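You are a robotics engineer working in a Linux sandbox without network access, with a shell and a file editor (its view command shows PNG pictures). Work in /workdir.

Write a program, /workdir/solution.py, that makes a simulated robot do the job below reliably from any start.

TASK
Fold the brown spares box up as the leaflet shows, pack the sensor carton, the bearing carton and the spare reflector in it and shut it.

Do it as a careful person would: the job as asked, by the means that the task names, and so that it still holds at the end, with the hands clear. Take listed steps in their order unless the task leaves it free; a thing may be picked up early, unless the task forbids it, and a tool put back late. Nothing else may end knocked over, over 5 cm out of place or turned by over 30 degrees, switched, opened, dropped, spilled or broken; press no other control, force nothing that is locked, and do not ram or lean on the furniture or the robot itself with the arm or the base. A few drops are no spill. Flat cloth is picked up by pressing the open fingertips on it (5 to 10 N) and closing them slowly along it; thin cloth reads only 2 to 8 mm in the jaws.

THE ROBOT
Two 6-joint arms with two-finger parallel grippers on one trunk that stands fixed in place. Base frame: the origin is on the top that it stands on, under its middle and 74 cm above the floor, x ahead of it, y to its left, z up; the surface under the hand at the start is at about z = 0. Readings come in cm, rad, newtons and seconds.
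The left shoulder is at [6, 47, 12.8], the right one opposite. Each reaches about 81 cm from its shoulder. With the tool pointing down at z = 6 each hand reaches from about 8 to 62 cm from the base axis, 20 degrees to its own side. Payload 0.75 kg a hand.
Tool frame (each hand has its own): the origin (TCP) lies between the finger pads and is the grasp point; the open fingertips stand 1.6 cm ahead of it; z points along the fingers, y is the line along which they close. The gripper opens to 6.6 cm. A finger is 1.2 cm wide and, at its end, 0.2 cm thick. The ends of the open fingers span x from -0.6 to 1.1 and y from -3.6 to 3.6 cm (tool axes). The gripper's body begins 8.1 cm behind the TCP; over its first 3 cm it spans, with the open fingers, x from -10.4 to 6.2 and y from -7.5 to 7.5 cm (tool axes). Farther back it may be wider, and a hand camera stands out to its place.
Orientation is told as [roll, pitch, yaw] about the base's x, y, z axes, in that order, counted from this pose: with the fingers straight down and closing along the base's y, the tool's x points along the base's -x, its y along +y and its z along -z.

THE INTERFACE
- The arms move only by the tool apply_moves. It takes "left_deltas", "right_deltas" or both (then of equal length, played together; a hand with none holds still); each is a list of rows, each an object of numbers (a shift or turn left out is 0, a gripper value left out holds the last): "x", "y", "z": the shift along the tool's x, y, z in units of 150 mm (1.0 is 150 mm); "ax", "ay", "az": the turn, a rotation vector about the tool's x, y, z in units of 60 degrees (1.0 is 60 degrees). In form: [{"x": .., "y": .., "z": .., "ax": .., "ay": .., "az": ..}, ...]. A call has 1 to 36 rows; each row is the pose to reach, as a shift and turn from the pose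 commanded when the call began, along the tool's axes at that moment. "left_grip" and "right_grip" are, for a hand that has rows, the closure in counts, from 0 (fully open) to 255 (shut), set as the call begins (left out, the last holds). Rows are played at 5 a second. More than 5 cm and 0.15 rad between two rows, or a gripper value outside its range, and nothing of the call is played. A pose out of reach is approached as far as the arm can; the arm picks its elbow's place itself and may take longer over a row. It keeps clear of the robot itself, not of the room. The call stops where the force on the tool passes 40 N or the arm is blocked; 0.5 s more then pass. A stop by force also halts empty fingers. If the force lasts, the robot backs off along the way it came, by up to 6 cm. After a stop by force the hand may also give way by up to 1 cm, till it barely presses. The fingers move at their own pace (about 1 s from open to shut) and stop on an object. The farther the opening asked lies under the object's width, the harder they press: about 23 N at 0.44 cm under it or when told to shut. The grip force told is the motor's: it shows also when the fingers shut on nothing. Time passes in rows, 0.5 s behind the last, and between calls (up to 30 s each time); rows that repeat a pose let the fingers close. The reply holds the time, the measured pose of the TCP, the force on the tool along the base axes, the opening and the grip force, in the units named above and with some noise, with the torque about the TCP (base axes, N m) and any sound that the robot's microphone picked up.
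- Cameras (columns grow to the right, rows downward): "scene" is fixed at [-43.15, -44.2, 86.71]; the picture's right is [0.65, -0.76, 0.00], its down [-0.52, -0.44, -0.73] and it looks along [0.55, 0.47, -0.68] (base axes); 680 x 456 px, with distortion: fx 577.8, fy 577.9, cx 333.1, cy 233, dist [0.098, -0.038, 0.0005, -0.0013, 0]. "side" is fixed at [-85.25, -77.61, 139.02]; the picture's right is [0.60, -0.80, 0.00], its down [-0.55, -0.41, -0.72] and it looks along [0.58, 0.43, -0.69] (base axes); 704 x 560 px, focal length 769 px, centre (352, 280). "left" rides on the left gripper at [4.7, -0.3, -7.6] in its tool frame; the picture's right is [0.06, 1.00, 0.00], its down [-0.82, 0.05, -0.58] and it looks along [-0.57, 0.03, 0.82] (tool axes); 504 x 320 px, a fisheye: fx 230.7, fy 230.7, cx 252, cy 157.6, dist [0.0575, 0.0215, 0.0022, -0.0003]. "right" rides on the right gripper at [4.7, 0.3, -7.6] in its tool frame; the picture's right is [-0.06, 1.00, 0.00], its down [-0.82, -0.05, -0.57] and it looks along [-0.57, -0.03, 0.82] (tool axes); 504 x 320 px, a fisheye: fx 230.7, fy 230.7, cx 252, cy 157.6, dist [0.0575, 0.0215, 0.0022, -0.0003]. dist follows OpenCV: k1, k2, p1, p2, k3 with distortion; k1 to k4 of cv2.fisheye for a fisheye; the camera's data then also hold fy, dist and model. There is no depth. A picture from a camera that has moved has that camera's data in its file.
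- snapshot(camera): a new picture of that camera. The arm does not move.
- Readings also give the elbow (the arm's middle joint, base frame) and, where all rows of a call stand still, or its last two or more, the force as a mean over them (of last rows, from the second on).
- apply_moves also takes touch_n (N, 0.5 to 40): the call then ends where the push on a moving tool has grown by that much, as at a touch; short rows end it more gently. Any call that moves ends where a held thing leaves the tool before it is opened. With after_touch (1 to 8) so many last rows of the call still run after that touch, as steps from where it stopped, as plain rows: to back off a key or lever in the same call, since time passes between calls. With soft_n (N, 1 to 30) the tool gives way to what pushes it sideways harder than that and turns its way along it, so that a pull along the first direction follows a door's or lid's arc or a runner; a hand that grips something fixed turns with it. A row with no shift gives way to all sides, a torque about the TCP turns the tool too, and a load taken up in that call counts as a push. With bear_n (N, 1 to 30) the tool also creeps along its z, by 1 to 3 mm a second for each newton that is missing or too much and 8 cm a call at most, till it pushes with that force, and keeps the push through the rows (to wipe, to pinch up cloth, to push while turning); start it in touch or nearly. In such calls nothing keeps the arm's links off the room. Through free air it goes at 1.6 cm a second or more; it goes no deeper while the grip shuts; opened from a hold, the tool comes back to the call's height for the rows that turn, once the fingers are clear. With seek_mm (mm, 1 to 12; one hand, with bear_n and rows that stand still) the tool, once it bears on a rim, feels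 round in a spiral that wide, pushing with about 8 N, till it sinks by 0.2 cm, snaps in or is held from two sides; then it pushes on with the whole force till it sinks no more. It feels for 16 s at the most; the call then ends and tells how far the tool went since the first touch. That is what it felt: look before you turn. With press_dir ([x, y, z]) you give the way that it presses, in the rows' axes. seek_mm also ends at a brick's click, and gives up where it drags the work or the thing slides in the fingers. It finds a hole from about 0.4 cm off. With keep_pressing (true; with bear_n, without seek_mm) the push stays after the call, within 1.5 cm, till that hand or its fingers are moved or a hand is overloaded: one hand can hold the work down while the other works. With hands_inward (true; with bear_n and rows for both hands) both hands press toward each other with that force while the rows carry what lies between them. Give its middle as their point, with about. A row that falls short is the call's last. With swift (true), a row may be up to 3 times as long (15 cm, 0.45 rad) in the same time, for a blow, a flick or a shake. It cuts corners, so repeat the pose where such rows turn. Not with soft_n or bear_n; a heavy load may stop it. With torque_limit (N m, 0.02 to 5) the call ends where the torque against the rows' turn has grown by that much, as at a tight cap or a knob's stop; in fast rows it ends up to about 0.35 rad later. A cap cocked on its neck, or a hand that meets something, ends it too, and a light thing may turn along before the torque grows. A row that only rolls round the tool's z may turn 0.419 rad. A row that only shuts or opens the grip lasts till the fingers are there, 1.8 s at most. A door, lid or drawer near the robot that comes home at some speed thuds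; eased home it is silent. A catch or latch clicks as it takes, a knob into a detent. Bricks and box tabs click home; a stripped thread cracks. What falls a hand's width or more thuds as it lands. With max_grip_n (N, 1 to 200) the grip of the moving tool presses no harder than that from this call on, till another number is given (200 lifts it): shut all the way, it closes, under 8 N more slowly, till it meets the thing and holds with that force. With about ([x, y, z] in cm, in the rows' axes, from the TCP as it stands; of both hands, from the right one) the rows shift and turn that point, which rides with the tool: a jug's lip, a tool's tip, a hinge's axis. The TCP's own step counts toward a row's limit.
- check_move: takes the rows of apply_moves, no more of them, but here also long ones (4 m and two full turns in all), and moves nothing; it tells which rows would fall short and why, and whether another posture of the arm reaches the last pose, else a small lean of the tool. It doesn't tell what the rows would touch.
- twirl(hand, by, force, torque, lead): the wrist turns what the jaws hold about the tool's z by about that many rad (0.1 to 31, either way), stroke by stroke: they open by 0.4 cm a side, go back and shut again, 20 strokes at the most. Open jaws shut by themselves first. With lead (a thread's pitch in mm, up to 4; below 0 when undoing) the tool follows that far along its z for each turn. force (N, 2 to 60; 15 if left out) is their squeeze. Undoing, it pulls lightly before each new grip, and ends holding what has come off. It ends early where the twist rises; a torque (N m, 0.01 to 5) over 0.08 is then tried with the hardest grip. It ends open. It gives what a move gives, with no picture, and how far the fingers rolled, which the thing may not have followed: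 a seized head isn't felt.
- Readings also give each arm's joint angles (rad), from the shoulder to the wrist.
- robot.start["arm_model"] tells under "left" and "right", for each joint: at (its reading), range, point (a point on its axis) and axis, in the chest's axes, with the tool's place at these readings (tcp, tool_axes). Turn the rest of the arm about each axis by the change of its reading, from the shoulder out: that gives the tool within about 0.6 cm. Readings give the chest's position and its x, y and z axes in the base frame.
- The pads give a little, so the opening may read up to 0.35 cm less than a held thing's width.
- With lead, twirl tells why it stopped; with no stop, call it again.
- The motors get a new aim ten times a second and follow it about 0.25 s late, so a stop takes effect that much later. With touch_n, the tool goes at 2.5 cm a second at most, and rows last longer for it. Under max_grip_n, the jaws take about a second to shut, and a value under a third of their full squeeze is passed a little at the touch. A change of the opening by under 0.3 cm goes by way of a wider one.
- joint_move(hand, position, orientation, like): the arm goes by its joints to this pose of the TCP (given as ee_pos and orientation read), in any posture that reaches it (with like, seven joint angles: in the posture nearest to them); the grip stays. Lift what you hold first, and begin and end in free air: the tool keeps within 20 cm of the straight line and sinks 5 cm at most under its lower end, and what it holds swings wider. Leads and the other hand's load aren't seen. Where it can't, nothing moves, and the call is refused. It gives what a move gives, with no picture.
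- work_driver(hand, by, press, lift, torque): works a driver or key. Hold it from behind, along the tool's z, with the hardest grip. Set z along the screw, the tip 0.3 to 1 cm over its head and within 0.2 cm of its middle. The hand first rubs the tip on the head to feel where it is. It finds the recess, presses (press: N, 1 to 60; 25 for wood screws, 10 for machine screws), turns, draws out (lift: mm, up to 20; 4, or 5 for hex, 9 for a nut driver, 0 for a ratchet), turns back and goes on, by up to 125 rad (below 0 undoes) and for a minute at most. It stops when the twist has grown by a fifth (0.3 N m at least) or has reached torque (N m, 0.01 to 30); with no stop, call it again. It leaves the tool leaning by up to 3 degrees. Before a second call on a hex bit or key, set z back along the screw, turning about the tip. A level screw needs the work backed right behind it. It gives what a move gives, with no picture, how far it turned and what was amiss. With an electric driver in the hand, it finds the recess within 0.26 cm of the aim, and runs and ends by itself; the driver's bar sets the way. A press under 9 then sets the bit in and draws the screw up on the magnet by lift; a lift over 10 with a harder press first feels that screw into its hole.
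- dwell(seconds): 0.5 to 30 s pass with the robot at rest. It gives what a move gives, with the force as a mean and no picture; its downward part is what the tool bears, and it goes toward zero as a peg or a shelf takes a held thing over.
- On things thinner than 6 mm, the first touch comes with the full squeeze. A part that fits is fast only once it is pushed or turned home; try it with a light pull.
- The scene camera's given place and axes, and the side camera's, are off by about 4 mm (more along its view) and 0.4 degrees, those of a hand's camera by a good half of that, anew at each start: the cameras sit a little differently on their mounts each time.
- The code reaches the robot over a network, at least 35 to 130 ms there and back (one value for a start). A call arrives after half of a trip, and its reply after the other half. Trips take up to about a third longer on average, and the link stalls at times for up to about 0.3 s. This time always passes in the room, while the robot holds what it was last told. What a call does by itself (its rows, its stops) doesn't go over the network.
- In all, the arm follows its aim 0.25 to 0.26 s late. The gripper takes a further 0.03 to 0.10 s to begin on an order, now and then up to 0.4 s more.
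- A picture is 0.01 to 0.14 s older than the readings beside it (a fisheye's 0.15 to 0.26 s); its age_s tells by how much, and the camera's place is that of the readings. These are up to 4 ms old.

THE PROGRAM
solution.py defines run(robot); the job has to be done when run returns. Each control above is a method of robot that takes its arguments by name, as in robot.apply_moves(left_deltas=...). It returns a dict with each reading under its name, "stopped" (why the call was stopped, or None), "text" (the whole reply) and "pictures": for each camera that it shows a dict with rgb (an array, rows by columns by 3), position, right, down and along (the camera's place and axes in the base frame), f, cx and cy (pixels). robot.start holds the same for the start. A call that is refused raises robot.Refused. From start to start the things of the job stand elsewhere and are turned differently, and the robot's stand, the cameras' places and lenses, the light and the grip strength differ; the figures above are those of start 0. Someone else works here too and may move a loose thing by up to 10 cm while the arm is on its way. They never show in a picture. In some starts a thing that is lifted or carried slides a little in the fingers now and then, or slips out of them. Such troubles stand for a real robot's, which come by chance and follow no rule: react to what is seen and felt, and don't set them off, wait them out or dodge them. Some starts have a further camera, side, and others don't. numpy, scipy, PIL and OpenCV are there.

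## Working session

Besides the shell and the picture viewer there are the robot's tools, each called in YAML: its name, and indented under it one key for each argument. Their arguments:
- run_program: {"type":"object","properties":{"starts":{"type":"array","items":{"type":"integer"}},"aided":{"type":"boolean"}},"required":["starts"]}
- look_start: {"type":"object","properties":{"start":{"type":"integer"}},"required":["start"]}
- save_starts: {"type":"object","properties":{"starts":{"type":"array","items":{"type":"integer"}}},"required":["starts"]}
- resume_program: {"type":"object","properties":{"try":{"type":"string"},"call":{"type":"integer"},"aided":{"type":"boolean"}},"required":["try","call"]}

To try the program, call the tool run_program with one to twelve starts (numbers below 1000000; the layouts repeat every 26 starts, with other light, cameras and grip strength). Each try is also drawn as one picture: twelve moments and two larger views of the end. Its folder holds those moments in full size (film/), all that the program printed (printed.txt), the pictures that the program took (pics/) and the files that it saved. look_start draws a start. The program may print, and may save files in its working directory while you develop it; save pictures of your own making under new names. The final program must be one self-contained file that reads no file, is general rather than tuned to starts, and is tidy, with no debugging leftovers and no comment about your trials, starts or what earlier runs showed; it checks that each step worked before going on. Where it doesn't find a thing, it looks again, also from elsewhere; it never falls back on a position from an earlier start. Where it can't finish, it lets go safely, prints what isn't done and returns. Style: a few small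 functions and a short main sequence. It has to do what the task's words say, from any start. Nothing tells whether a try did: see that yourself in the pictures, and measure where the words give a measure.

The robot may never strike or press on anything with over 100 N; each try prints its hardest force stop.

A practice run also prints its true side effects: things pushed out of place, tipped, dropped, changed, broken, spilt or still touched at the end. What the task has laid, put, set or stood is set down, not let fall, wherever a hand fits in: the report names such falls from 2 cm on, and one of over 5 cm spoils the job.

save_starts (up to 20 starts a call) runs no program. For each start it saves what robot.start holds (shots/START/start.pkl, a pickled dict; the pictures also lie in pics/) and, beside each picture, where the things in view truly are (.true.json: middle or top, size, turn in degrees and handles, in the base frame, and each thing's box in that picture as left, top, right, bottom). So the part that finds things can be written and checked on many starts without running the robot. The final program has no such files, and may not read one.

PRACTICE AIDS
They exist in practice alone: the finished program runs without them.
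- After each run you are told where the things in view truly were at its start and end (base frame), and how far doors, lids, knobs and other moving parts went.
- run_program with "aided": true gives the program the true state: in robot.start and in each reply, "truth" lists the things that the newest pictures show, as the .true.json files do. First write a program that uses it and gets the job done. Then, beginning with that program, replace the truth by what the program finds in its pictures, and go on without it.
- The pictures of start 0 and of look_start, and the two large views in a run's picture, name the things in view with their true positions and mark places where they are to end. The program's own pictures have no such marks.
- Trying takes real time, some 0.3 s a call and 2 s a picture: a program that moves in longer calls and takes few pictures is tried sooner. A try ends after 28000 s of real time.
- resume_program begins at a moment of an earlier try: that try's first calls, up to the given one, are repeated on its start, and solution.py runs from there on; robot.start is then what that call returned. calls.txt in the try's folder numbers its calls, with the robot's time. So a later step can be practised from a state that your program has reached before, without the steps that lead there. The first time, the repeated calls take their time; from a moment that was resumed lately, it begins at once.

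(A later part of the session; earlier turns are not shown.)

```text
truly, parts that move: brown spares box left front ear turns from 90 (shut) to 0 (open) degrees: -0 at the start, -1 to 147.1 on the way, 89.6 at the end; brown spares box left side turns from 90 (shut) to 0 (open) degrees: 0 at the start, 0 to 130.4 on the way, 89.6 at the end; brown spares box wall top turns from 90 (shut) to 0 (open) degrees: -0 at the start, -0.3 to 98.1 on the way, 79.6 at the end; brown spares box front wall turns from 90 (shut) to 0 (open) degrees: -0 at the start, -1.5 to 90.6 on the way, 89.5 at the end; brown spares box inner wall turns from 90 (shut) to 0 (open) degrees: 0 at the start, 0 to 109 on the way, 99.4 at the end; brown spares box left back ear turns from 90 (shut) to 0 (open) degrees: 0 at the start, -0.7 to 150.2 on the way, 89.4 at the end; brown spares box right front ear turns from 90 (shut) to 0 (open) degrees: -0 at the start, -1.1 to 146.1 on the way, 89.6 at the end; brown spares box back wall turns from 90 (shut) to 0 (open) degrees: -0 at the start, -1.5 to 90.6 on the way, 87.5 at the end

start 155: the program ran to its end; ended at 1351 s after 627 calls; force stops 0; side effects: none; picture: runs/091_start155/film.png
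truly, at the start (base frame, cm): brown spares box middle [22.7, -13.7, 0.2], turned 179.0 degrees; sensor carton middle [23.9, 16.1, 1.5], turned -88.0 degrees; brown spares box inside top [22.7, -13.8, 0.3], turned 179.0 degrees; bearing carton middle [15.9, 16.3, 1.4], turned -88.0 degrees; spare reflector middle [7.9, 16.5, 1.3], turned -95.0 degrees; brown spares box left front ear middle [33.8, -3.0, 0.2], turned to -0.0 degrees (shut 90.0, open 0.0); brown spares box left side middle [33.7, -13.8, 0.2], turned to 0.0 degrees (shut 90.0, open 0.0); brown spares box front wall middle [22.8, -3.1, 0.2], turned to -0.0 degrees (shut 90.0, open 0.0); brown spares box wall top middle [22.8, -0.4, 0.2], turned to -0.0 degrees (shut 90.0, open 0.0); brown spares box inner wall middle [22.8, 2.3, 0.2], turned to 0.0 degrees (shut 90.0, open 0.0); leaflet middle [48.3, -22.6, 13.3], turned -100.0 degrees; orange wiper middle [35.2, 35.7, 1.9], its own corners [[25.3, 33.6, 2.6], [26.5, 41.3, 0.1], [45.1, 45.6, 0.1], [32.3, 31.2, 1.0]], 28% lying open; brown spares box left back ear middle [33.6, -24.3, 0.2], turned to 0.0 degrees (shut 90.0, open 0.0); brown spares box back wall middle [22.6, -24.2, 0.2], turned to -0.0 degrees (shut 90.0, open 0.0); brown spares box right front ear middle [11.7, -2.8, 0.2], turned to -0.0 degrees (shut 90.0, open 0.0); blue t-shirt middle [57.2, 37.6, 4.6], its own corners (two of the hem, then the upper outer ends) [[47.3, 41.9, 0.2], [50.5, 40.0, 0.1], [47.5, 33.6, 3.1], [47.5, 35.1, 0.4]], the middle of its top edge [63.0, 35.4, 7.9], 13% lying open
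truly, at the end (base frame, cm): brown spares box middle [20.2, -6.5, 0.2], turned -177.0 degrees; sensor carton middle [17.3, -9.7, 1.4], turned 3.0 degrees; brown spares box inside top [20.2, -6.6, 0.3], turned -177.0 degrees; bearing carton middle [24.2, -6.4, 1.3], turned -88.0 degrees; spare reflector middle [17.0, -4.2, 1.2], turned -177.0 degrees; orange wiper middle [35.2, 35.7, 1.9], its own corners [[25.3, 33.6, 2.6], [26.5, 41.3, 0.1], [45.1, 45.6, 0.1], [32.3, 31.2, 1.0]], 28% lying open; leaflet middle [48.9, -22.4, 13.3], turned -99.0 degrees; blue t-shirt middle [57.2, 37.6, 4.6], its own corners (two of the hem, then the upper outer ends) [[47.3, 41.9, 0.2], [50.5, 40.0, 0.1], [47.5, 33.6, 3.1], [47.5, 35.1, 0.4]], the middle of its top edge [63.0, 35.4, 7.9], 13% lying open; brown spares box left back ear middle [26.6, -13.9, 2.6], turned to 89.7 degrees (shut 90.0, open 0.0); brown spares box back wall middle [20.6, -14.7, 2.6], turned to 87.5 degrees (shut 90.0, open 0.0); brown spares box right back ear middle [14.7, -14.6, 2.6], turned to 89.7 degrees (shut 90.0, open 0.0); brown spares box lid middle [20.2, -7.2, 4.6], turned to 94.7 degrees (shut 90.0, open 0.0); spares tray middle [15.9, 16.3, 0.7], turned -91.0 degrees; brown spares box left lid wing middle [28.4, -6.5, 2.8], turned to 88.6 degrees (shut 90.0, open 0.0); brown spares box left side middle [28.8, -6.0, 2.6], turned to 89.6 degrees (shut 90.0, open 0.0); brown spares box right lid wing middle [11.9, -7.4, 2.8], turned to 87.8 degrees (shut 90.0, open 0.0)
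truly, parts that move: brown spares box left front ear turns from 90 (shut) to 0 (open) degrees: -0 at the start, -0.5 to 147.1 on the way, 89.6 at the end; brown spares box left side turns from 90 (shut) to 0 (open) degrees: 0 at the start, 0 to 133.4 on the way, 89.6 at the end; brown spares box front wall turns from 90 (shut) to 0 (open) degrees: -0 at the start, -2 to 90.5 on the way, 89.5 at the end; brown spares box wall top turns from 90 (shut) to 0 (open) degrees: -0 at the start, -0.4 to 98.4 on the way, 79.7 at the end; brown spares box inner wall turns from 90 (shut) to 0 (open) degrees: 0 at the start, 0 to 109 on the way, 99.3 at the end; brown spares box left back ear turns from 90 (shut) to 0 (open) degrees: 0 at the start, -0.1 to 146.2 on the way, 89.7 at the end; brown spares box back wall turns from 90 (shut) to 0 (open) degrees: -0 at the start, -1.5 to 90.7 on the way, 87.5 at the end; brown spares box right front ear turns from 90 (shut) to 0 (open) degrees: -0 at the start, -1 to 145.8 on the way, 89.6 at the end

start 159: the program ran to its end; ended at 1364 s after 639 calls; force stops 0; side effects: none; picture: runs/091_start159/film.png
truly, at the start (base frame, cm): brown spares box middle [12.8, -22.0, 0.2], turned 171.0 degrees; sensor carton middle [13.1, 16.1, 1.5], turned 176.0 degrees; brown spares box inside top [12.8, -22.1, 0.3], turned 171.0 degrees; bearing carton middle [14.1, 24.0, 1.4], turned 176.0 degrees; spare reflector middle [15.1, 31.9, 1.3], turned 169.0 degrees; brown spares box left front ear middle [25.4, -13.0, 0.2], turned to -0.0 degrees (shut 90.0, open 0.0); brown spares box inner wall middle [15.2, -6.1, 0.2], turned to 0.0 degrees (shut 90.0, open 0.0); brown spares box wall top middle [14.8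, -8.8, 0.2], turned to -0.0 degrees (shut 90.0, open 0.0); brown spares box front wall middle [14.4, -11.5, 0.2], turned to -0.0 degrees (shut 90.0, open 0.0); leaflet middle [48.3, -19.1, 13.3], turned -86.0 degrees; orange wiper middle [35.2, 35.7, 1.9], its own corners [[25.3, 33.6, 2.6], [26.5, 41.3, 0.1], [45.1, 45.6, 0.1], [32.3, 31.2, 1.0]], 28% lying open; brown spares box left side middle [23.8, -23.6, 0.2], turned to 0.0 degrees (shut 90.0, open 0.0); brown spares box right front ear middle [3.5, -9.7, 0.2], turned to -0.0 degrees (shut 90.0, open 0.0); spares tray middle [14.1, 24.0, 0.7], turned 173.0 degrees; blue t-shirt middle [57.2, 37.6, 4.6], its own corners (two of the hem, then the upper outer ends) [[47.3, 41.9, 0.2], [50.5, 40.0, 0.1], [47.5, 33.6, 3.1], [47.5, 35.1, 0.4]], the middle of its top edge [63.0, 35.4, 7.9], 13% lying open; brown spares box right side middle [1.9, -20.3, 0.2], turned to 0.0 degrees (shut 90.0, open 0.0)
truly, at the end (base frame, cm): brown spares box middle [18.9, -5.8, 0.2], turned -179.0 degrees; sensor carton middle [15.8, -9.3, 1.4], turned -180.0 degrees; brown spares box inside top [18.9, -6.0, 0.3], turned -179.0 degrees; bearing carton middle [22.9, -6.3, 1.3], turned -179.0 degrees; spare reflector middle [15.8, -3.5, 1.2], turned -179.0 degrees; orange wiper middle [35.2, 35.7, 1.9], its own corners [[25.3, 33.6, 2.6], [26.5, 41.3, 0.1], [45.1, 45.6, 0.1], [32.3, 31.2, 1.0]], 28% lying open; blue t-shirt middle [57.2, 37.6, 4.6], its own corners (two of the hem, then the upper outer ends) [[47.3, 41.9, 0.2], [50.5, 40.0, 0.1], [47.5, 33.6, 3.1], [47.5, 35.1, 0.4]], the middle of its top edge [63.0, 35.4, 7.9], 13% lying open; leaflet middle [48.3, -19.1, 13.3], turned -86.0 degrees; brown spares box left back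 ear middle [24.9, -13.5, 2.6], turned to 89.7 degrees (shut 90.0, open 0.0); brown spares box back wall middle [19.0, -14.1, 2.6], turned to 87.5 degrees (shut 90.0, open 0.0); spares tray middle [14.1, 24.0, 0.7], turned 173.0 degrees; brown spares box right back ear middle [13.0, -13.7, 2.6], turned to 89.7 degrees (shut 90.0, open 0.0); brown spares box lid middle [18.9, -6.5, 4.6], turned to 94.8 degrees (shut 90.0, open 0.0); brown spares box left lid wing middle [27.0, -6.2, 2.8], turned to 91.1 degrees (shut 90.0, open 0.0); brown spares box left side middle [27.5, -5.7, 2.6], turned to 89.7 degrees (shut 90.0, open 0.0); brown spares box right lid wing middle [10.7, -6.4, 2.8], turned to 91.9 degrees (shut 90.0, open 0.0)
truly, parts that move: brown spares box left front ear turns from 90 (shut) to 0 (open) degrees: -0 at the start, -1.8 to 150 on the way, 89.6 at the end; brown spares box inner wall turns from 90 (shut) to 0 (open) degrees: 0 at the start, 0 to 108.2 on the way, 98.8 at the end; brown spares box wall top turns from 90 (shut) to 0 (open) degrees: -0 at the start, -0.3 to 98 on the way, 80.2 at the end; brown spares box front wall turns from 90 (shut) to 0 (open) degrees: -0 at the start, -1.7 to 90.5 on the way, 89.5 at the end; brown spares box left side turns from 90 (shut) to 0 (open) degrees: 0 at the start, 0 to 132 on the way, 89.7 at the end; brown spares box right front ear turns from 90 (shut) to 0 (open) degrees: -0 at the start, -0.6 to 148.4 on the way, 89.6 at the end; brown spares box right side turns from 90 (shut) to 0 (open) degrees: 0 at the start, 0 to 129.1 on the way, 89.7 at the end; brown spares box left back ear turns from 90 (shut) to 0 (open) degrees: 0 at the start, -0.1 to 148.2 on the way, 89.7 at the end

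start 160: the program ran to its end; ended at 1414 s after 631 calls; force stops 0; side effects: none; picture: runs/091_start160/film.png
truly, at the start (base frame, cm): brown spares box middle [13.9, -18.1, 0.2], turned -169.0 degrees; sensor carton middle [26.3, 10.7, 1.5], turned 110.0 degrees; brown spares box inside top [14.0, -18.2, 0.3], turned -169.0 degrees; bearing carton middle [34.0, 13.0, 1.4], turned 110.0 degrees; spare reflector middle [41.6, 15.4, 1.3], turned 103.0 degrees; spares tray middle [34.0, 13.0, 0.7], turned 107.0 degrees; leaflet middle [49.0, -21.3, 13.3], turned -89.0 degrees; brown spares box left side middle [24.8, -15.9, 0.2], turned to 0.0 degrees (shut 90.0, open 0.0); orange wiper middle [35.2, 35.7, 1.9], its own corners [[25.3, 33.6, 2.6], [26.5, 41.3, 0.1], [45.1, 45.6, 0.1], [32.3, 31.3, 1.0]], 28% lying open; brown spares box left front ear middle [22.6, -5.3, 0.2], turned to -0.0 degrees (shut 90.0, open 0.0); brown spares box left back ear middle [26.8, -26.2, 0.2], turned to 0.0 degrees (shut 90.0, open 0.0); brown spares box front wall middle [11.8, -7.7, 0.2], turned to -0.0 degrees (shut 90.0, open 0.0); brown spares box back wall middle [16.0, -28.4, 0.2], turned to -0.0 degrees (shut 90.0, open 0.0); blue t-shirt middle [57.1, 37.6, 4.6], its own corners (two of the hem, then the upper outer ends) [[47.3, 41.9, 0.2], [50.5, 40.1, 0.1], [47.4, 33.6, 3.1], [47.5, 35.1, 0.4]], the middle of its top edge [63.0, 35.5, 7.9], 13% lying open; brown spares box wall top middle [11.3, -5.0, 0.2], turned to -0.0 degrees (shut 90.0, open 0.0); brown spares box left lid wing middle [27.9, -36.6, 0.2], turned to 0.0 degrees (shut 90.0, open 0.0)
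truly, at the end (base frame, cm): brown spares box middle [19.6, -5.5, 0.2], turned -179.0 degrees; sensor carton middle [17.0, -8.6, 1.4], turned -178.0 degrees; brown spares box inside top [19.6, -5.6, 0.3], turned -179.0 degrees; bearing carton middle [24.0, -5.7, 1.3], turned -179.0 degrees; spare reflector middle [16.3, -3.3, 1.2], turned 0.0 degrees; orange wiper middle [35.2, 35.7, 1.9], its own corners [[25.3, 33.6, 2.6], [26.5, 41.3, 0.1], [45.1, 45.6, 0.1], [32.3, 31.3, 1.0]], 28% lying open; blue t-shirt middle [57.1, 37.6, 4.6], its own corners (two of the hem, then the upper outer ends) [[47.3, 41.9, 0.2], [50.5, 40.1, 0.1], [47.4, 33.6, 3.1], [47.5, 35.1, 0.4]], the middle of its top edge [63.0, 35.5, 7.9], 13% lying open; leaflet middle [49.0, -21.3, 13.3], turned -89.0 degrees; brown spares box left back ear middle [25.7, -13.2, 2.6], turned to 89.7 degrees (shut 90.0, open 0.0); brown spares box back wall middle [19.7, -13.7, 2.6], turned to 87.5 degrees (shut 90.0, open 0.0); brown spares box right back ear middle [13.7, -13.4, 2.6], turned to 89.7 degrees (shut 90.0, open 0.0); spares tray middle [33.8, 14.2, 0.7], turned 103.0 degrees; brown spares box lid middle [19.6, -6.2, 4.7], turned to 94.3 degrees (shut 90.0, open 0.0); brown spares box left lid wing middle [27.9, -5.8, 2.9], turned to 87.8 degrees (shut 90.0, open 0.0); brown spares box left side middle [28.3, -5.4, 2.6], turned to 89.5 degrees (shut 90.0, open 0.0); brown spares box right lid wing middle [11.4, -6.0, 2.9], turned to 89.9 degrees (shut 90.0, open 0.0)
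truly, parts that move: brown spares box left side turns from 90 (shut) to 0 (open) degrees: 0 at the start, 0 to 131.3 on the way, 89.5 at the end; brown spares box left front ear turns from 90 (shut) to 0 (open) degrees: -0 at the start, -1.3 to 146.8 on the way, 89.6 at the end; brown spares box left back ear turns from 90 (shut) to 0 (open) degrees: 0 at the start, -0.6 to 148.2 on the way, 89.7 at the end; brown spares box front wall turns from 90 (shut) to 0 (open) degrees: -0 at the start, -2.1 to 90.6 on the way, 89.5 at the end; brown spares box back wall turns from 90 (shut) to 0 (open) degrees: -0 at the start, -1.6 to 90.5 on the way, 87.5 at the end; brown spares box wall top turns from 90 (shut) to 0 (open) degrees: -0 at the start, -0.4 to 98.3 on the way, 79.5 at the end; brown spares box left lid wing turns from 90 (shut) to 0 (open) degrees: 0 at the start, 0 to 149.3 on the way, 87.8 at the end; brown spares box inner wall turns from 90 (shut) to 0 (open) degrees: 0 at the start, 0 to 107.1 on the way, 99.5 at the end

start 161: the program ran to its end; ended at 1358 s after 621 calls; force stops 0; side effects: none; picture: runs/091_start161/film.png
truly, at the start (base frame, cm): brown spares box middle [20.8, -12.3, 0.2], turned -170.0 degrees; sensor carton middle [9.0, 15.6, 1.5], turned 178.0 degrees; brown spares box inside top [20.8, -12.4, 0.3], turned -170.0 degrees; bearing carton middle [9.6, 23.6, 1.4], turned 178.0 degrees; spare reflector middle [10.3, 31.6, 1.3], turned 171.0 degrees; brown spares box lid flap middle [25.8, -42.1, 0.2], turned to 0.0 degrees (shut 90.0, open 0.0); brown spares box left lid wing middle [34.2, -31.2, 0.2], turned to 0.0 degrees (shut 90.0, open 0.0); brown spares box lid middle [24.2, -32.6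, 0.2], turned to 0.0 degrees (shut 90.0, open 0.0); orange wiper middle [35.2, 40.7, 1.9], its own corners [[25.3, 38.6, 2.6], [26.5, 46.3, 0.1], [45.1, 50.6, 0.1], [32.3, 36.2, 1.0]], 28% lying open; brown spares box left back ear middle [33.4, -20.8, 0.2], turned to 0.0 degrees (shut 90.0, open 0.0); brown spares box right lid wing middle [14.4, -34.6, 0.2], turned to 0.0 degrees (shut 90.0, open 0.0); brown spares box back wall middle [22.6, -22.7, 0.2], turned to -0.0 degrees (shut 90.0, open 0.0); leaflet middle [47.1, -11.3, 13.3], turned -79.0 degrees; spares tray middle [9.6, 23.6, 0.7], turned 175.0 degrees; brown spares box right back ear middle [11.7, -24.5, 0.2], turned to 0.0 degrees (shut 90.0, open 0.0); brown spares box left side middle [31.7, -10.4, 0.2], turned to 0.0 degrees (shut 90.0, open 0.0)
truly, at the end (base frame, cm): brown spares box middle [20.0, -5.9, 0.2], turned -180.0 degrees; sensor carton middle [17.2, -9.1, 1.4], turned -180.0 degrees; brown spares box inside top [20.0, -6.1, 0.3], turned -180.0 degrees; bearing carton middle [24.5, -6.3, 1.3], turned -180.0 degrees; spare reflector middle [17.3, -3.8, 1.2], turned -180.0 degrees; orange wiper middle [35.2, 40.7, 1.9], its own corners [[25.3, 38.6, 2.6], [26.5, 46.3, 0.1], [45.1, 50.6, 0.1], [32.3, 36.2, 1.0]], 28% lying open; blue t-shirt middle [57.2, 42.6, 4.6], its own corners (two of the hem, then the upper outer ends) [[47.3, 46.9, 0.2], [50.5, 45.0, 0.1], [47.5, 38.6, 3.1], [47.5, 40.1, 0.4]], the middle of its top edge [63.0, 40.4, 7.9], 13% lying open; brown spares box left back ear middle [26.0, -13.7, 2.6], turned to 89.8 degrees (shut 90.0, open 0.0); brown spares box back wall middle [20.0, -14.2, 2.6], turned to 87.5 degrees (shut 90.0, open 0.0); brown spares box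 right back ear middle [14.0, -13.8, 2.6], turned to 89.8 degrees (shut 90.0, open 0.0); leaflet middle [47.6, -11.3, 13.3], turned -80.0 degrees; spares tray middle [9.6, 23.6, 0.7], turned 175.0 degrees; brown spares box lid middle [20.0, -6.6, 4.6], turned to 94.8 degrees (shut 90.0, open 0.0); brown spares box left lid wing middle [28.2, -6.3, 2.8], turned to 87.8 degrees (shut 90.0, open 0.0); brown spares box left side middle [28.6, -5.9, 2.6], turned to 89.6 degrees (shut 90.0, open 0.0); brown spares box right lid wing middle [11.7, -6.4, 2.8], turned to 89.2 degrees (shut 90.0, open 0.0)
truly, parts that move: brown spares box lid flap turns from 90 (shut) to 0 (open) degrees: 0 at the start, -15.8 to 135.2 on the way, 84.9 at the end; brown spares box left lid wing turns from 90 (shut) to 0 (open) degrees: 0 at the start, 0 to 145.2 on the way, 87.8 at the end; brown spares box lid turns from 90 (shut) to 0 (open) degrees: 0 at the start, -1.3 to 94.8 on the way, 94.8 at the end; brown spares box left back ear turns from 90 (shut) to 0 (open) degrees: 0 at the start, -0.3 to 149.9 on the way, 89.8 at the end; brown spares box right lid wing turns from 90 (shut) to 0 (open) degrees: 0 at the start, 0 to 151 on the way, 89.2 at the end; brown spares box back wall turns from 90 (shut) to 0 (open) degrees: -0 at the start, -1.6 to 90.7 on the way, 87.5 at the end; brown spares box right back ear turns from 90 (shut) to 0 (open) degrees: 0 at the start, -0.5 to 150.9 on the way, 89.8 at the end; brown spares box left side turns from 90 (shut) to 0 (open) degrees: 0 at the start, 0 to 132.7 on the way, 89.6 at the end

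start 162: the program ran to its end; ended at 1481 s after 640 calls; force stops 0; side effects: none; picture: runs/091_start162/film.png
truly, at the start (base frame, cm): brown spares box middle [11.3, -23.0, 0.2], turned -144.0 degrees; sensor carton middle [18.3, 10.1, 1.5], turned 109.0 degrees; brown spares box inside top [11.4, -23.2, 0.3], turned -144.0 degrees; bearing carton middle [26.0, 12.3, 1.4], turned 109.0 degrees; spare reflector middle [33.7, 14.5, 1.3], turned 102.0 degrees; spares tray middle [26.0, 12.3, 0.7], turned 106.0 degrees; leaflet middle [50.0, -22.7, 13.3], turned -80.0 degrees; brown spares box left lid wing middle [31.8, -33.9, 0.2], turned to 0.0 degrees (shut 90.0, open 0.0); brown spares box left back ear middle [26.4, -24.9, 0.2], turned to 0.0 degrees (shut 90.0, open 0.0); brown spares box left front ear middle [13.8, -7.8, 0.2], turned to -0.0 degrees (shut 90.0, open 0.0); brown spares box lid middle [23.5, -39.6, 0.2], turned to 0.0 degrees (shut 90.0, open 0.0); brown spares box back wall middle [17.6, -31.5, 0.2], turned to -0.0 degrees (shut 90.0, open 0.0); brown spares box left side middle [20.2, -16.5, 0.2], turned to 0.0 degrees (shut 90.0, open 0.0); orange wiper middle [35.2, 35.7, 1.9], its own corners [[25.3, 33.6, 2.6], [26.5, 41.3, 0.1], [45.1, 45.6, 0.1], [32.3, 31.3, 1.0]], 28% lying open; brown spares box lid flap middle [29.2, -47.3, 0.2], turned to 0.0 degrees (shut 90.0, open 0.0); brown spares box right lid wing middle [15.6, -45.8, 0.2], turned to 0.0 degrees (shut 90.0, open 0.0)
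truly, at the end (base frame, cm): brown spares box middle [19.8, -6.2, 0.2], turned -179.0 degrees; sensor carton middle [17.1, -9.6, 1.4], turned -178.0 degrees; brown spares box inside top [19.9, -6.4, 0.3], turned -179.0 degrees; bearing carton middle [24.3, -6.5, 1.3], turned 91.0 degrees; spare reflector middle [16.9, -4.1, 1.2], turned -178.0 degrees; orange wiper middle [35.2, 35.7, 1.9], its own corners [[25.3, 33.6, 2.6], [26.5, 41.3, 0.1], [45.1, 45.6, 0.1], [32.3, 31.3, 1.0]], 28% lying open; leaflet middle [50.0, -22.7, 13.3], turned -80.0 degrees; blue t-shirt middle [57.1, 37.6, 4.6], its own corners (two of the hem, then the upper outer ends) [[47.3, 41.9, 0.2], [50.5, 40.1, 0.1], [47.4, 33.6, 3.1], [47.5, 35.1, 0.4]], the middle of its top edge [63.0, 35.5, 7.9], 13% lying open; brown spares box left back ear middle [26.0, -13.9, 2.6], turned to 89.6 degrees (shut 90.0, open 0.0); brown spares box back wall middle [20.1, -14.5, 2.6], turned to 87.5 degrees (shut 90.0, open 0.0); brown spares box right back ear middle [14.1, -14.2, 2.6], turned to 89.6 degrees (shut 90.0, open 0.0); brown spares box lid middle [19.9, -6.9, 4.6], turned to 94.8 degrees (shut 90.0, open 0.0); brown spares box left lid wing middle [28.1, -6.5, 2.8], turned to 88.4 degrees (shut 90.0, open 0.0); spares tray middle [26.0, 12.4, 0.7], turned 106.0 degrees; brown spares box left side middle [28.5, -6.0, 2.6], turned to 89.6 degrees (shut 90.0, open 0.0); brown spares box right lid wing middle [11.6, -6.9, 2.8], turned to 89.0 degrees (shut 90.0, open 0.0)
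truly, parts that move: brown spares box left lid wing turns from 90 (shut) to 0 (open) degrees: 0 at the start, 0 to 148.9 on the way, 88.4 at the end; brown spares box left back ear turns from 90 (shut) to 0 (open) degrees: 0 at the start, -1.3 to 149 on the way, 89.6 at the end; brown spares box left front ear turns from 90 (shut) to 0 (open) degrees: -0 at the start, -1.4 to 148.9 on the way, 89.6 at the end; brown spares box lid turns from 90 (shut) to 0 (open) degrees: 0 at the start, -1.2 to 94.8 on the way, 94.8 at the end; brown spares box back wall turns from 90 (shut) to 0 (open) degrees: -0 at the start, -3.1 to 90.5 on the way, 87.5 at the end; brown spares box left side turns from 90 (shut) to 0 (open) degrees: 0 at the start, 0 to 131.4 on the way, 89.6 at the end; brown spares box lid flap turns from 90 (shut) to 0 (open) degrees: 0 at the start, -17.4 to 134.5 on the way, 84.9 at the end; brown spares box right lid wing turns from 90 (shut) to 0 (open) degrees: 0 at the start, 0 to 149.7 on the way, 89 at the end

start 163: the program ran to its end; ended at 1285 s after 626 calls; force stops 0; side effects: none; picture: runs/091_start163/film.png
truly, at the start (base frame, cm): brown spares box middle [7.3, -16.9, 0.2], turned 167.0 degrees; sensor carton middle [25.7, 15.9, 1.5], turned -80.0 degrees; brown spares box inside top [7.3, -17.1, 0.3], turned 167.0 degrees; bearing carton middle [17.8, 15.0, 1.4], turned -80.0 degrees; spare reflector middle [9.8, 14.0, 1.3], turned -87.0 degrees; leaflet middle [47.4, -14.0, 13.3], turned -100.0 degrees; spares tray middle [17.8, 15.0, 0.7], turned -83.0 degrees; brown spares box left side middle [18.1, -19.4, 0.2], turned to -0.0 degrees (shut 90.0, open 0.0); orange wiper middle [35.2, 35.7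, 1.9], its own corners [[25.3, 33.6, 2.6], [26.5, 41.3, 0.1], [45.1, 45.6, 0.1], [32.3, 31.3, 1.0]], 28% lying open; brown spares box left front ear middle [20.5, -8.9, 0.2], turned to -0.0 degrees (shut 90.0, open 0.0); brown spares box left back ear middle [15.7, -29.7, 0.2], turned to 0.0 degrees (shut 90.0, open 0.0); brown spares box inner wall middle [10.9, -1.3, 0.2], turned to 0.0 degrees (shut 90.0, open 0.0); brown spares box wall top middle [10.3, -4.0, 0.2], turned to -0.0 degrees (shut 90.0, open 0.0); brown spares box front wall middle [9.7, -6.6, 0.2], turned to -0.0 degrees (shut 90.0, open 0.0); brown spares box left lid wing middle [12.4, -39.6, 0.2], turned to 0.0 degrees (shut 90.0, open 0.0); brown spares box back wall middle [4.9, -27.2, 0.2], turned to -0.0 degrees (shut 90.0, open 0.0)
truly, at the end (base frame, cm): brown spares box middle [19.5, -6.0, 0.2], turned -178.0 degrees; sensor carton middle [16.2, -9.2, 1.4], turned 1.0 degrees; brown spares box inside top [19.5, -6.2, 0.3], turned -178.0 degrees; bearing carton middle [23.9, -6.5, 1.3], turned -89.0 degrees; spare reflector middle [16.5, -3.8, 1.2], turned 1.0 degrees; orange wiper middle [35.2, 35.7, 1.9], its own corners [[25.3, 33.6, 2.6], [26.5, 41.3, 0.1], [45.1, 45.6, 0.1], [32.3, 31.3, 1.0]], 28% lying open; blue t-shirt middle [57.1, 37.6, 4.6], its own corners (two of the hem, then the upper outer ends) [[47.3, 41.9, 0.2], [50.5, 40.1, 0.1], [47.4, 33.6, 3.1], [47.5, 35.1, 0.4]], the middle of its top edge [63.0, 35.5, 7.9], 13% lying open; brown spares box left back ear middle [25.7, -13.7, 2.6], turned to 89.6 degrees (shut 90.0, open 0.0); brown spares box back wall middle [19.7, -14.3, 2.6], turned to 87.5 degrees (shut 90.0, open 0.0); leaflet middle [47.4, -14.0, 13.3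], turned -100.0 degrees; brown spares box right back ear middle [13.8, -14.0, 2.6], turned to 89.6 degrees (shut 90.0, open 0.0); brown spares box lid middle [19.5, -6.7, 4.7], turned to 94.6 degrees (shut 90.0, open 0.0); brown spares box left lid wing middle [27.7, -6.2, 2.8], turned to 89.8 degrees (shut 90.0, open 0.0); spares tray middle [17.8, 15.0, 0.7], turned -83.0 degrees; brown spares box left side middle [28.2, -5.8, 2.6], turned to 89.6 degrees (shut 90.0, open 0.0); brown spares box right lid wing middle [11.3, -6.7, 2.8], turned to 89.4 degrees (shut 90.0, open 0.0)
truly, parts that move: brown spares box left side turns from 90 (shut) to 0 (open) degrees: -0 at the start, -0 to 132.4 on the way, 89.6 at the end; brown spares box left front ear turns from 90 (shut) to 0 (open) degrees: -0 at the start, -0.8 to 146.4 on the way, 89.6 at the end; brown spares box left back ear turns from 90 (shut) to 0 (open) degrees: 0 at the start, -0.3 to 148.9 on the way, 89.6 at the end; brown spares box inner wall turns from 90 (shut) to 0 (open) degrees: 0 at the start, 0 to 106.2 on the way, 98.3 at the end; brown spares box wall top turns from 90 (shut) to 0 (open) degrees: -0 at the start, -0.4 to 98.3 on the way, 80.8 at the end; brown spares box front wall turns from 90 (shut) to 0 (open) degrees: -0 at the start, -3.3 to 90.6 on the way, 89.5 at the end; brown spares box left lid wing turns from 90 (shut) to 0 (open) degrees: 0 at the start, 0 to 152.9 on the way, 89.8 at the end; brown spares box back wall turns from 90 (shut) to 0 (open) degrees: -0 at the start, -1.6 to 90.6 on the way, 87.5 at the end

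start 164: the program ran to its end; ended at 1422 s after 669 calls; force stops 1, the hardest at 40 N; side effects: none; picture: runs/091_start164/film.png
truly, at the start (base frame, cm): brown spares box middle [11.2, -17.6, 0.2], turned 148.0 degrees; sensor carton middle [27.6, 16.2, 1.5], turned -84.0 degrees; brown spares box inside top [11.2, -17.7, 0.3], turned 148.0 degrees; bearing carton middle [19.6, 15.7, 1.4], turned -84.0 degrees; spare reflector middle [11.6, 15.2, 1.3], turned -91.0 degrees; leaflet middle [46.9, -22.8, 13.3], turned -96.0 degrees; brown spares box left front ear middle [26.3, -14.3, 0.2], turned to -0.0 degrees (shut 90.0, open 0.0); orange wiper middle [35.2, 35.7, 1.9], its own corners [[25.3, 33.6, 2.6], [26.5, 41.3, 0.1], [45.1, 45.6, 0.1], [32.3, 31.2, 1.0]], 28% lying open; brown spares box inner wall middle [19.7, -4.0, 0.2], turned to 0.0 degrees (shut 90.0, open 0.0); brown spares box wall top middle [18.3, -6.3, 0.2], turned to -0.0 degrees (shut 90.0, open 0.0); brown spares box front wall middle [16.8, -8.6, 0.2], turned to -0.0 degrees (shut 90.0, open 0.0); brown spares box left side middle [20.6, -23.4, 0.2], turned to -0.0 degrees (shut 90.0, open 0.0); spares tray middle [19.6, 15.7, 0.7], turned -87.0 degrees; blue t-shirt middle [57.2, 37.6, 4.6], its own corners (two of the hem, then the upper outer ends) [[47.3, 41.9, 0.2], [50.5, 40.0, 0.1], [47.5, 33.6, 3.1], [47.5, 35.1, 0.4]], the middle of its top edge [63.0, 35.4, 7.9], 13% lying open; brown spares box left back ear middle [15.1, -32.4, 0.2], turned to 0.0 degrees (shut 90.0, open 0.0); brown spares box right front ear middle [7.5, -2.6, 0.2], turned to -0.0 degrees (shut 90.0, open 0.0)
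truly, at the end (base frame, cm): brown spares box middle [19.7, -5.2, 0.2], turned -179.0 degrees; sensor carton middle [17.0, -8.4, 1.4], turned 1.0 degrees; brown spares box inside top [19.7, -5.4, 0.3], turned -179.0 degrees; bearing carton middle [24.3, -5.6, 1.3], turned -89.0 degrees; spare reflector middle [17.2, -3.1, 1.2], turned 2.0 degrees; orange wiper middle [35.2, 35.7, 1.9], its own corners [[25.3, 33.6, 2.6], [26.5, 41.3, 0.1], [45.1, 45.6, 0.1], [32.3, 31.2, 1.0]], 28% lying open; leaflet middle [46.9, -22.8, 13.3], turned -96.0 degrees; blue t-shirt middle [57.2, 37.6, 4.6], its own corners (two of the hem, then the upper outer ends) [[47.3, 41.9, 0.2], [50.5, 40.0, 0.1], [47.5, 33.6, 3.1], [47.5, 35.1, 0.4]], the middle of its top edge [63.0, 35.4, 7.9], 13% lying open; brown spares box left back ear middle [25.8, -12.9, 2.6], turned to 89.4 degrees (shut 90.0, open 0.0); brown spares box back wall middle [19.9, -13.5, 2.6], turned to 87.5 degrees (shut 90.0, open 0.0); brown spares box right back ear middle [13.9, -13.2, 2.6], turned to 89.4 degrees (shut 90.0, open 0.0); spares tray middle [19.6, 15.7, 0.7], turned -87.0 degrees; brown spares box lid middle [19.7, -5.9, 4.7], turned to 94.3 degrees (shut 90.0, open 0.0); brown spares box left lid wing middle [28.0, -5.5, 2.9], turned to 87.8 degrees (shut 90.0, open 0.0); brown spares box left side middle [28.4, -5.0, 2.6], turned to 89.6 degrees (shut 90.0, open 0.0); brown spares box right lid wing middle [11.4, -5.8, 2.9], turned to 87.8 degrees (shut 90.0, open 0.0)
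truly, parts that move: brown spares box left front ear turns from 90 (shut) to 0 (open) degrees: -0 at the start, -1.4 to 146 on the way, 89.6 at the end; brown spares box inner wall turns from 90 (shut) to 0 (open) degrees: 0 at the start, 0 to 109 on the way, 96.1 at the end; brown spares box wall top turns from 90 (shut) to 0 (open) degrees: -0 at the start, -0.4 to 98.3 on the way, 82.9 at the end; brown spares box front wall turns from 90 (shut) to 0 (open) degrees: -0 at the start, -0.4 to 90.6 on the way, 89.4 at the end; brown spares box left side turns from 90 (shut) to 0 (open) degrees: -0 at the start, -0 to 131.4 on the way, 89.6 at the end; brown spares box left back ear turns from 90 (shut) to 0 (open) degrees: 0 at the start, 0 to 148.5 on the way, 89.4 at the end; brown spares box right front ear turns from 90 (shut) to 0 (open) degrees: -0 at the start, -0.6 to 144.6 on the way, 89.6 at the end; brown spares box back wall turns from 90 (shut) to 0 (open) degrees: -0 at the start, -2.1 to 90.5 on the way, 87.5 at the end

start 165: the program ran to its end; ended at 1329 s after 627 calls; force stops 0; side effects: none; picture: runs/091_start165/film.png
truly, at the start (base frame, cm): brown spares box middle [17.3, -22.3, 0.2], turned -175.0 degrees; sensor carton middle [34.7, 11.8, 1.5], turned -91.0 degrees; brown spares box inside top [17.3, -22.5, 0.3], turned -175.0 degrees; bearing carton middle [26.7, 12.4, 1.4], turned -91.0 degrees; spare reflector middle [18.7, 13.0, 1.3], turned -98.0 degrees; leaflet middle [48.7, -24.8, 13.3], turned -94.0 degrees; spares tray middle [26.7, 12.4, 0.7], turned -94.0 degrees; brown spares box left side middle [28.3, -21.3, 0.2], turned to 0.0 degrees (shut 90.0, open 0.0); brown spares box left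 back ear middle [29.2, -31.8, 0.2], turned to 0.0 degrees (shut 90.0, open 0.0); brown spares box left front ear middle [27.3, -10.6, 0.2], turned to -0.0 degrees (shut 90.0, open 0.0); brown spares box back wall middle [18.2, -32.8, 0.2], turned to -0.0 degrees (shut 90.0, open 0.0); brown spares box left lid wing middle [29.1, -42.3, 0.2], turned to 0.0 degrees (shut 90.0, open 0.0); brown spares box front wall middle [16.3, -11.7, 0.2], turned to -0.0 degrees (shut 90.0, open 0.0); brown spares box wall top middle [16.1, -9.0, 0.2], turned to -0.0 degrees (shut 90.0, open 0.0); brown spares box inner wall middle [15.9, -6.3, 0.2], turned to 0.0 degrees (shut 90.0, open 0.0); orange wiper middle [35.2, 35.7, 1.9], its own corners [[25.3, 33.6, 2.6], [26.5, 41.3, 0.1], [45.1, 45.6, 0.1], [32.3, 31.3, 1.0]], 28% lying open
truly, at the end (base frame, cm): brown spares box middle [20.0, -6.7, 0.2], turned -179.0 degrees; sensor carton middle [17.0, -10.0, 1.4], turned -180.0 degrees; brown spares box inside top [20.0, -6.8, 0.3], turned -179.0 degrees; bearing carton middle [24.1, -7.1, 1.3], turned -180.0 degrees; spare reflector middle [16.5, -4.4, 1.2], turned -179.0 degrees; orange wiper middle [35.2, 35.7, 1.9], its own corners [[25.3, 33.6, 2.6], [26.5, 41.3, 0.1], [45.1, 45.6, 0.1], [32.3, 31.3, 1.0]], 28% lying open; leaflet middle [48.7, -24.8, 13.3], turned -94.0 degrees; blue t-shirt middle [57.1, 37.6, 4.6], its own corners (two of the hem, then the upper outer ends) [[47.3, 41.9, 0.2], [50.5, 40.1, 0.1], [47.4, 33.6, 3.1], [47.5, 35.1, 0.4]], the middle of its top edge [63.0, 35.5, 7.9], 13% lying open; brown spares box left back ear middle [26.1, -14.4, 2.6], turned to 89.8 degrees (shut 90.0, open 0.0); brown spares box back wall middle [20.1, -14.9, 2.6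], turned to 87.5 degrees (shut 90.0, open 0.0); brown spares box right back ear middle [14.1, -14.6, 2.6], turned to 89.8 degrees (shut 90.0, open 0.0); brown spares box lid middle [20.0, -7.4, 4.6], turned to 94.8 degrees (shut 90.0, open 0.0); brown spares box left lid wing middle [28.2, -7.0, 2.8], turned to 91.4 degrees (shut 90.0, open 0.0); spares tray middle [26.7, 12.4, 0.7], turned -94.0 degrees; brown spares box left side middle [28.7, -6.6, 2.6], turned to 89.6 degrees (shut 90.0, open 0.0); brown spares box right lid wing middle [11.8, -7.2, 2.8], turned to 89.2 degrees (shut 90.0, open 0.0)
truly, parts that move: brown spares box left side turns from 90 (shut) to 0 (open) degrees: 0 at the start, 0 to 132.6 on the way, 89.6 at the end; brown spares box left back ear turns from 90 (shut) to 0 (open) degrees: 0 at the start, 0 to 149.7 on the way, 89.8 at the end; brown spares box left front ear turns from 90 (shut) to 0 (open) degrees: -0 at the start, -1.1 to 147.9 on the way, 89.6 at the end; brown spares box back wall turns from 90 (shut) to 0 (open) degrees: -0 at the start, -3.1 to 90.6 on the way, 87.5 at the end; brown spares box left lid wing turns from 90 (shut) to 0 (open) degrees: 0 at the start, -0.1 to 157.3 on the way, 91.4 at the end; brown spares box front wall turns from 90 (shut) to 0 (open) degrees: -0 at the start, -1.9 to 90.6 on the way, 89.5 at the end; brown spares box wall top turns from 90 (shut) to 0 (open) degrees: -0 at the start, -0.4 to 98.4 on the way, 79.6 at the end; brown spares box inner wall turns from 90 (shut) to 0 (open) degrees: 0 at the start, 0 to 107.6 on the way, 99.4 at the end

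start 169: the program ran to its end; ended at 1387 s after 638 calls; force stops 0; side effects: none; picture: runs/091_start169/film.png
truly, at the start (base frame, cm): brown spares box middle [7.9, -15.1, 0.2], turned -178.0 degrees; sensor carton middle [16.8, 13.7, 1.5], turned 109.0 degrees; brown spares box inside top [7.9, -15.3, 0.3], turned -178.0 degrees; bearing carton middle [24.5, 16.0, 1.4], turned 109.0 degrees; spare reflector middle [32.1, 18.2, 1.3], turned 102.0 degrees; spares tray middle [24.5, 16.0, 0.7], turned 106.0 degrees; leaflet middle [48.2, -26.7, 13.3], turned -74.0 degrees; brown spares box left side middle [19.0, -14.8, 0.2], turned to 0.0 degrees (shut 90.0, open 0.0); brown spares box left front ear middle [18.6, -4.1, 0.2], turned to -0.0 degrees (shut 90.0, open 0.0); brown spares box left back ear middle [19.2, -25.4, 0.2], turned to 0.0 degrees (shut 90.0, open 0.0); orange wiper middle [35.2, 35.7, 1.9], its own corners [[25.3, 33.6, 2.6], [26.5, 41.3, 0.1], [45.1, 45.6, 0.1], [32.3, 31.3, 1.0]], 28% lying open; brown spares box front wall middle [7.6, -4.6, 0.2], turned to -0.0 degrees (shut 90.0, open 0.0); brown spares box inner wall middle [7.5, 0.9, 0.2], turned to 0.0 degrees (shut 90.0, open 0.0); brown spares box wall top middle [7.5, -1.8, 0.2], turned to -0.0 degrees (shut 90.0, open 0.0); brown spares box left lid wing middle [18.5, -35.8, 0.2], turned to 0.0 degrees (shut 90.0, open 0.0); brown spares box back wall middle [8.2, -25.7, 0.2], turned to -0.0 degrees (shut 90.0, open 0.0)
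truly, at the end (base frame, cm): brown spares box middle [19.1, -4.8, 0.2], turned -177.0 degrees; sensor carton middle [16.0, -8.1, 1.4], turned -176.0 degrees; brown spares box inside top [19.1, -5.0, 0.3], turned -177.0 degrees; bearing carton middle [23.7, -5.2, 1.3], turned 92.0 degrees; spare reflector middle [15.9, -2.8, 1.2], turned -177.0 degrees; orange wiper middle [35.2, 35.7, 1.9], its own corners [[25.3, 33.6, 2.6], [26.5, 41.3, 0.1], [45.1, 45.6, 0.1], [32.3, 31.3, 1.0]], 28% lying open; leaflet middle [48.2, -26.7, 13.3], turned -74.0 degrees; blue t-shirt middle [57.1, 37.6, 4.6], its own corners (two of the hem, then the upper outer ends) [[47.3, 41.9, 0.2], [50.5, 40.1, 0.1], [47.4, 33.6, 3.1], [47.5, 35.1, 0.4]], the middle of its top edge [63.0, 35.5, 7.9], 13% lying open; brown spares box left back ear middle [25.5, -12.3, 2.6], turned to 89.7 degrees (shut 90.0, open 0.0); brown spares box back wall middle [19.5, -13.1, 2.6], turned to 87.5 degrees (shut 90.0, open 0.0); brown spares box right back ear middle [13.6, -13.0, 2.6], turned to 89.7 degrees (shut 90.0, open 0.0); spares tray middle [24.4, 16.0, 0.7], turned 106.0 degrees; brown spares box lid middle [19.1, -5.5, 4.6], turned to 94.8 degrees (shut 90.0, open 0.0); brown spares box left lid wing middle [27.4, -4.8, 2.8], turned to 87.8 degrees (shut 90.0, open 0.0); brown spares box left side middle [27.7, -4.3, 2.6], turned to 89.6 degrees (shut 90.0, open 0.0); brown spares box right lid wing middle [10.9, -5.8, 2.8], turned to 89.3 degrees (shut 90.0, open 0.0)
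truly, parts that move: brown spares box left side turns from 90 (shut) to 0 (open) degrees: 0 at the start, 0 to 133.3 on the way, 89.6 at the end; brown spares box left front ear turns from 90 (shut) to 0 (open) degrees: -0 at the start, -1.2 to 149.1 on the way, 89.6 at the end; brown spares box left back ear turns from 90 (shut) to 0 (open) degrees: 0 at the start, -0.2 to 150.2 on the way, 89.7 at the end; brown spares box front wall turns from 90 (shut) to 0 (open) degrees: -0 at the start, -1.6 to 90.6 on the way, 89.5 at the end; brown spares box inner wall turns from 90 (shut) to 0 (open) degrees: 0 at the start, 0 to 106.6 on the way, 97.8 at the end; brown spares box wall top turns from 90 (shut) to 0 (open) degrees: -0 at the start, -0.3 to 98.1 on the way, 81.3 at the end; brown spares box left lid wing turns from 90 (shut) to 0 (open) degrees: 0 at the start, 0 to 146.5 on the way, 87.8 at the end; brown spares box back wall turns from 90 (shut) to 0 (open) degrees: -0 at the start, -1.6 to 90.5 on the way, 87.5 at the end
```

```bash
cd /workdir; ./S 091
```

```text
== 091_start152 0:0 1:3 2:21 3:51 4:78 5:124 6:176 7:176 8:190 9:201 10:213 11:228 12:255 13:264 14:305 15:313 16:333 17:351 18:375 19:432 20:454 21:470 22:507 23:547 24:588 25:630 26:634
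   !! 391 steady_box:947 left hand : row 21 (row 21: the arm would meet the other arm; short by 1.5 cm and 0.
   S+=88 S-=89 FE+=91 BE+=89 BE-=89 FW=90 FE-=90 BW=88 WT=81 IW=100 W+=86 LID=93 FL=85 W-=91
== 091_start153 0:0 1:4 2:22 3:39 4:66 5:112 6:198 7:198 8:212 9:223 10:235 11:250 12:277 13:286 14:340 15:348 16:368 17:386 18:409 19:466 20:490 21:506 22:542 23:579 24:620 25:662 26:666
   !! 146 stroke:722 stopped in row 5 (right hand):  at 42 N 
   !! 425 steady_box:947 left hand : row 21 (row 21: the arm would meet the other arm; short by 2.3 cm and 0.
   !! 425 steady_box:947 the left wrist leant on something, up to 13 N
   !! 426 let_go:1286 the left wrist leant on something, up to 12 N
   S+=88 FE+=90 BE+=89 S-=88 BE-=90 FW=90 FE-=90 WT=81 IW=99 BW=88 W+=88 LID=95 FL=85 W-=88
== 091_start154 0:0 1:3 2:21 3:38 4:65 5:126 6:197 7:197 8:211 9:222 10:234 11:249 12:276 13:285 14:332 15:340 16:360 17:378 18:400 19:457 20:480 21:496 22:533 23:570 24:608 25:650 26:654
   !! 145 stroke:722 stopped in row 6 (right hand):  at 42 N 
   !! 416 steady_box:947 left hand : row 22 (row 22: the arm would meet the other arm; short by 1.2 cm and 0.
   S+=88 S-=89 FE+=91 BE+=89 BE-=89 FE-=90 FW=90 WT=80 IW=101 BW=88 W+=88 FL=85 LID=94 W-=91
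== 091_start155 0:0 1:3 2:25 3:42 4:69 5:115 6:167 7:167 8:181 9:192 10:204 11:219 12:246 13:255 14:299 15:307 16:327 17:345 18:369 19:426 20:451 21:467 22:504 23:541 24:581 25:623 26:627
   moved 227 carry:772 lea(48.9,-22.4,13.3,-99.0,0)
   !! 385 steady_box:947 left hand : row 21 (row 21: the arm would meet the other arm; short by 1.5 cm and 0.
   !! 385 steady_box:947 the left wrist leant on something, up to 25 N
   !! 386 let_go:1286 the left wrist leant on something, up to 22 N
   !! 387 let_go:1286 the left wrist leant on something, up to 17 N
   !! 388 let_go:1286 the left wrist leant on something, up to 11 N
   !! 389 let_go:1286 the left wrist leant on something, up to 12 N
   !! 390 let_go:1286 the left wrist leant on something, up to 11 N
   S+=88 S-=89 FE+=89 BE+=90 BE-=90 FW=90 FE-=90 WT=80 IW=101 BW=88 FL=85 LID=95 W+=89 W-=88
== 091_start159 0:0 1:3 2:21 3:38 4:65 5:108 6:175 7:175 8:189 9:200 10:212 11:227 12:254 13:263 14:310 15:318 16:338 17:356 18:380 19:437 20:462 21:478 22:517 23:555 24:593 25:635 26:639
   !! 396 steady_box:947 left hand : row 23 (row 23: the arm would meet the other arm; short by 2.1 cm and 0.
   !! 396 steady_box:947 the left wrist leant on something, up to 17 N
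   !! 397 let_go:1286 the left wrist leant on something, up to 15 N
   !! 398 let_go:1286 the left wrist leant on something, up to 8 N
   S+=88 S-=88 FE+=90 BE+=89 BE-=90 FE-=90 FW=90 BW=88 IW=100 WT=81 W+=92 LID=95 FL=85 W-=92
== 091_start160 0:0 1:3 2:21 3:38 4:65 5:108 6:160 7:160 8:174 9:185 10:197 11:212 12:239 13:248 14:295 15:303 16:323 17:341 18:363 19:420 20:443 21:459 22:498 23:541 24:585 25:627 26:631
   !! 379 steady_box:947 left hand : row 20 (row 20: the arm would meet the other arm; short by 0.6 cm and 0.
   !! 379 steady_box:947 the left wrist leant on something, up to 11 N
   !! 380 let_go:1286 the left wrist leant on something, up to 12 N
   moved 388 park:219 tra(33.8,14.1,0.7,103.0,0)
   S+=88 S-=89 FE+=91 BE+=91 BE-=90 FW=91 FE-=90 WT=80 IW=100 BW=87 W+=87 LID=94 FL=86 W-=90
== 091_start161 0:0 1:3 2:21 3:38 4:65 5:108 6:160 7:160 8:174 9:185 10:197 11:212 12:239 13:248 14:293 15:301 16:321 17:339 18:366 19:423 20:448 21:464 22:503 23:539 24:575 25:617 26:621
   moved 207 fold_ear:798 lea(47.5,-11.3,13.3,-80.0,0)
   !! 382 steady_box:947 left hand : row 21 (row 21: the arm would meet the other arm; short by 0.5 cm and 0.
   S+=88 S-=89 FW=90 FE+=90 BE+=90 BE-=90 FE-=90 WT=80 IW=99 BW=88 FL=85 W+=86 LID=94 W-=90
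== 091_start162 0:0 1:3 2:21 3:55 4:82 5:125 6:177 7:177 8:191 9:202 10:214 11:229 12:256 13:265 14:317 15:325 16:345 17:363 18:386 19:443 20:467 21:483 22:522 23:558 24:594 25:636 26:640
   !! 402 steady_box:947 left hand : row 22 (row 22: the arm would meet the other arm; short by 1.7 cm and 0.
   S+=88 S-=89 FE+=89 BE+=89 BE-=90 FE-=90 FW=90 BW=89 WT=81 IW=98 W+=89 LID=95 FL=85 W-=89
== 091_start163 0:0 1:3 2:21 3:38 4:65 5:111 6:163 7:163 8:177 9:188 10:200 11:215 12:242 13:251 14:291 15:299 16:319 17:337 18:362 19:419 20:442 21:458 22:503 23:543 24:580 25:622 26:626
   !! 378 steady_box:947 left hand : row 22 (row 22: the arm would meet the other arm; short by 2.3 cm and 0.
   S+=88 S-=89 FE+=90 BE+=90 BE-=90 IW=98 FW=90 FE-=90 WT=80 BW=88 W+=90 LID=95 FL=85 W-=90
== 091_start164 0:0 1:4 2:22 3:52 4:79 5:122 6:200 7:200 8:214 9:225 10:237 11:252 12:279 13:288 14:336 15:344 16:364 17:382 18:406 19:463 20:487 21:503 22:547 23:586 24:623 25:665 26:669
   !! 150 stroke:727 stopped in row 14 (right hand):  at 40 N 
   !! 422 steady_box:947 left hand : row 21 (row 21: the arm would meet the other arm; short by 0.6 cm and 0.
   S+=88 S-=88 FE+=90 BE+=91 BE-=89 FE-=90 BW=88 FW=90 IW=97 WT=82 W+=86 LID=94 FL=85 W-=88
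== 091_start165 0:0 1:3 2:21 3:38 4:65 5:108 6:160 7:160 8:174 9:185 10:197 11:212 12:239 13:248 14:292 15:300 16:320 17:338 18:361 19:418 20:442 21:458 22:502 23:544 24:581 25:623 26:627
   !! 377 steady_box:947 left hand : row 20 (row 20: the arm would meet the other arm; short by 1.4 cm and 0.
   S+=88 S-=89 FE+=90 BE+=90 BE-=90 FE-=90 FW=90 BW=88 WT=80 IW=101 W+=92 LID=95 FL=85 W-=90
== 091_start169 0:0 1:2 2:20 3:37 4:64 5:107 6:159 7:159 8:173 9:184 10:196 11:211 12:238 13:247 14:294 15:302 16:322 17:340 18:363 19:420 20:467 21:483 22:519 23:556 24:592 25:634 26:638
   !! 379 steady_box:947 left hand : row 21 (row 21: the arm would meet the other arm; short by 2.3 cm and 0.
   !! 379 steady_box:947 the left wrist leant on something, up to 14 N
   !! 380 let_go:1286 the left wrist leant on something, up to 11 N
   S+=88 S-=89 FE+=90 BE+=89 BE-=90 FE-=90 FW=90 IW=98 WT=81 BW=88 W+=87 LID=93 FL=85 W-=90
```

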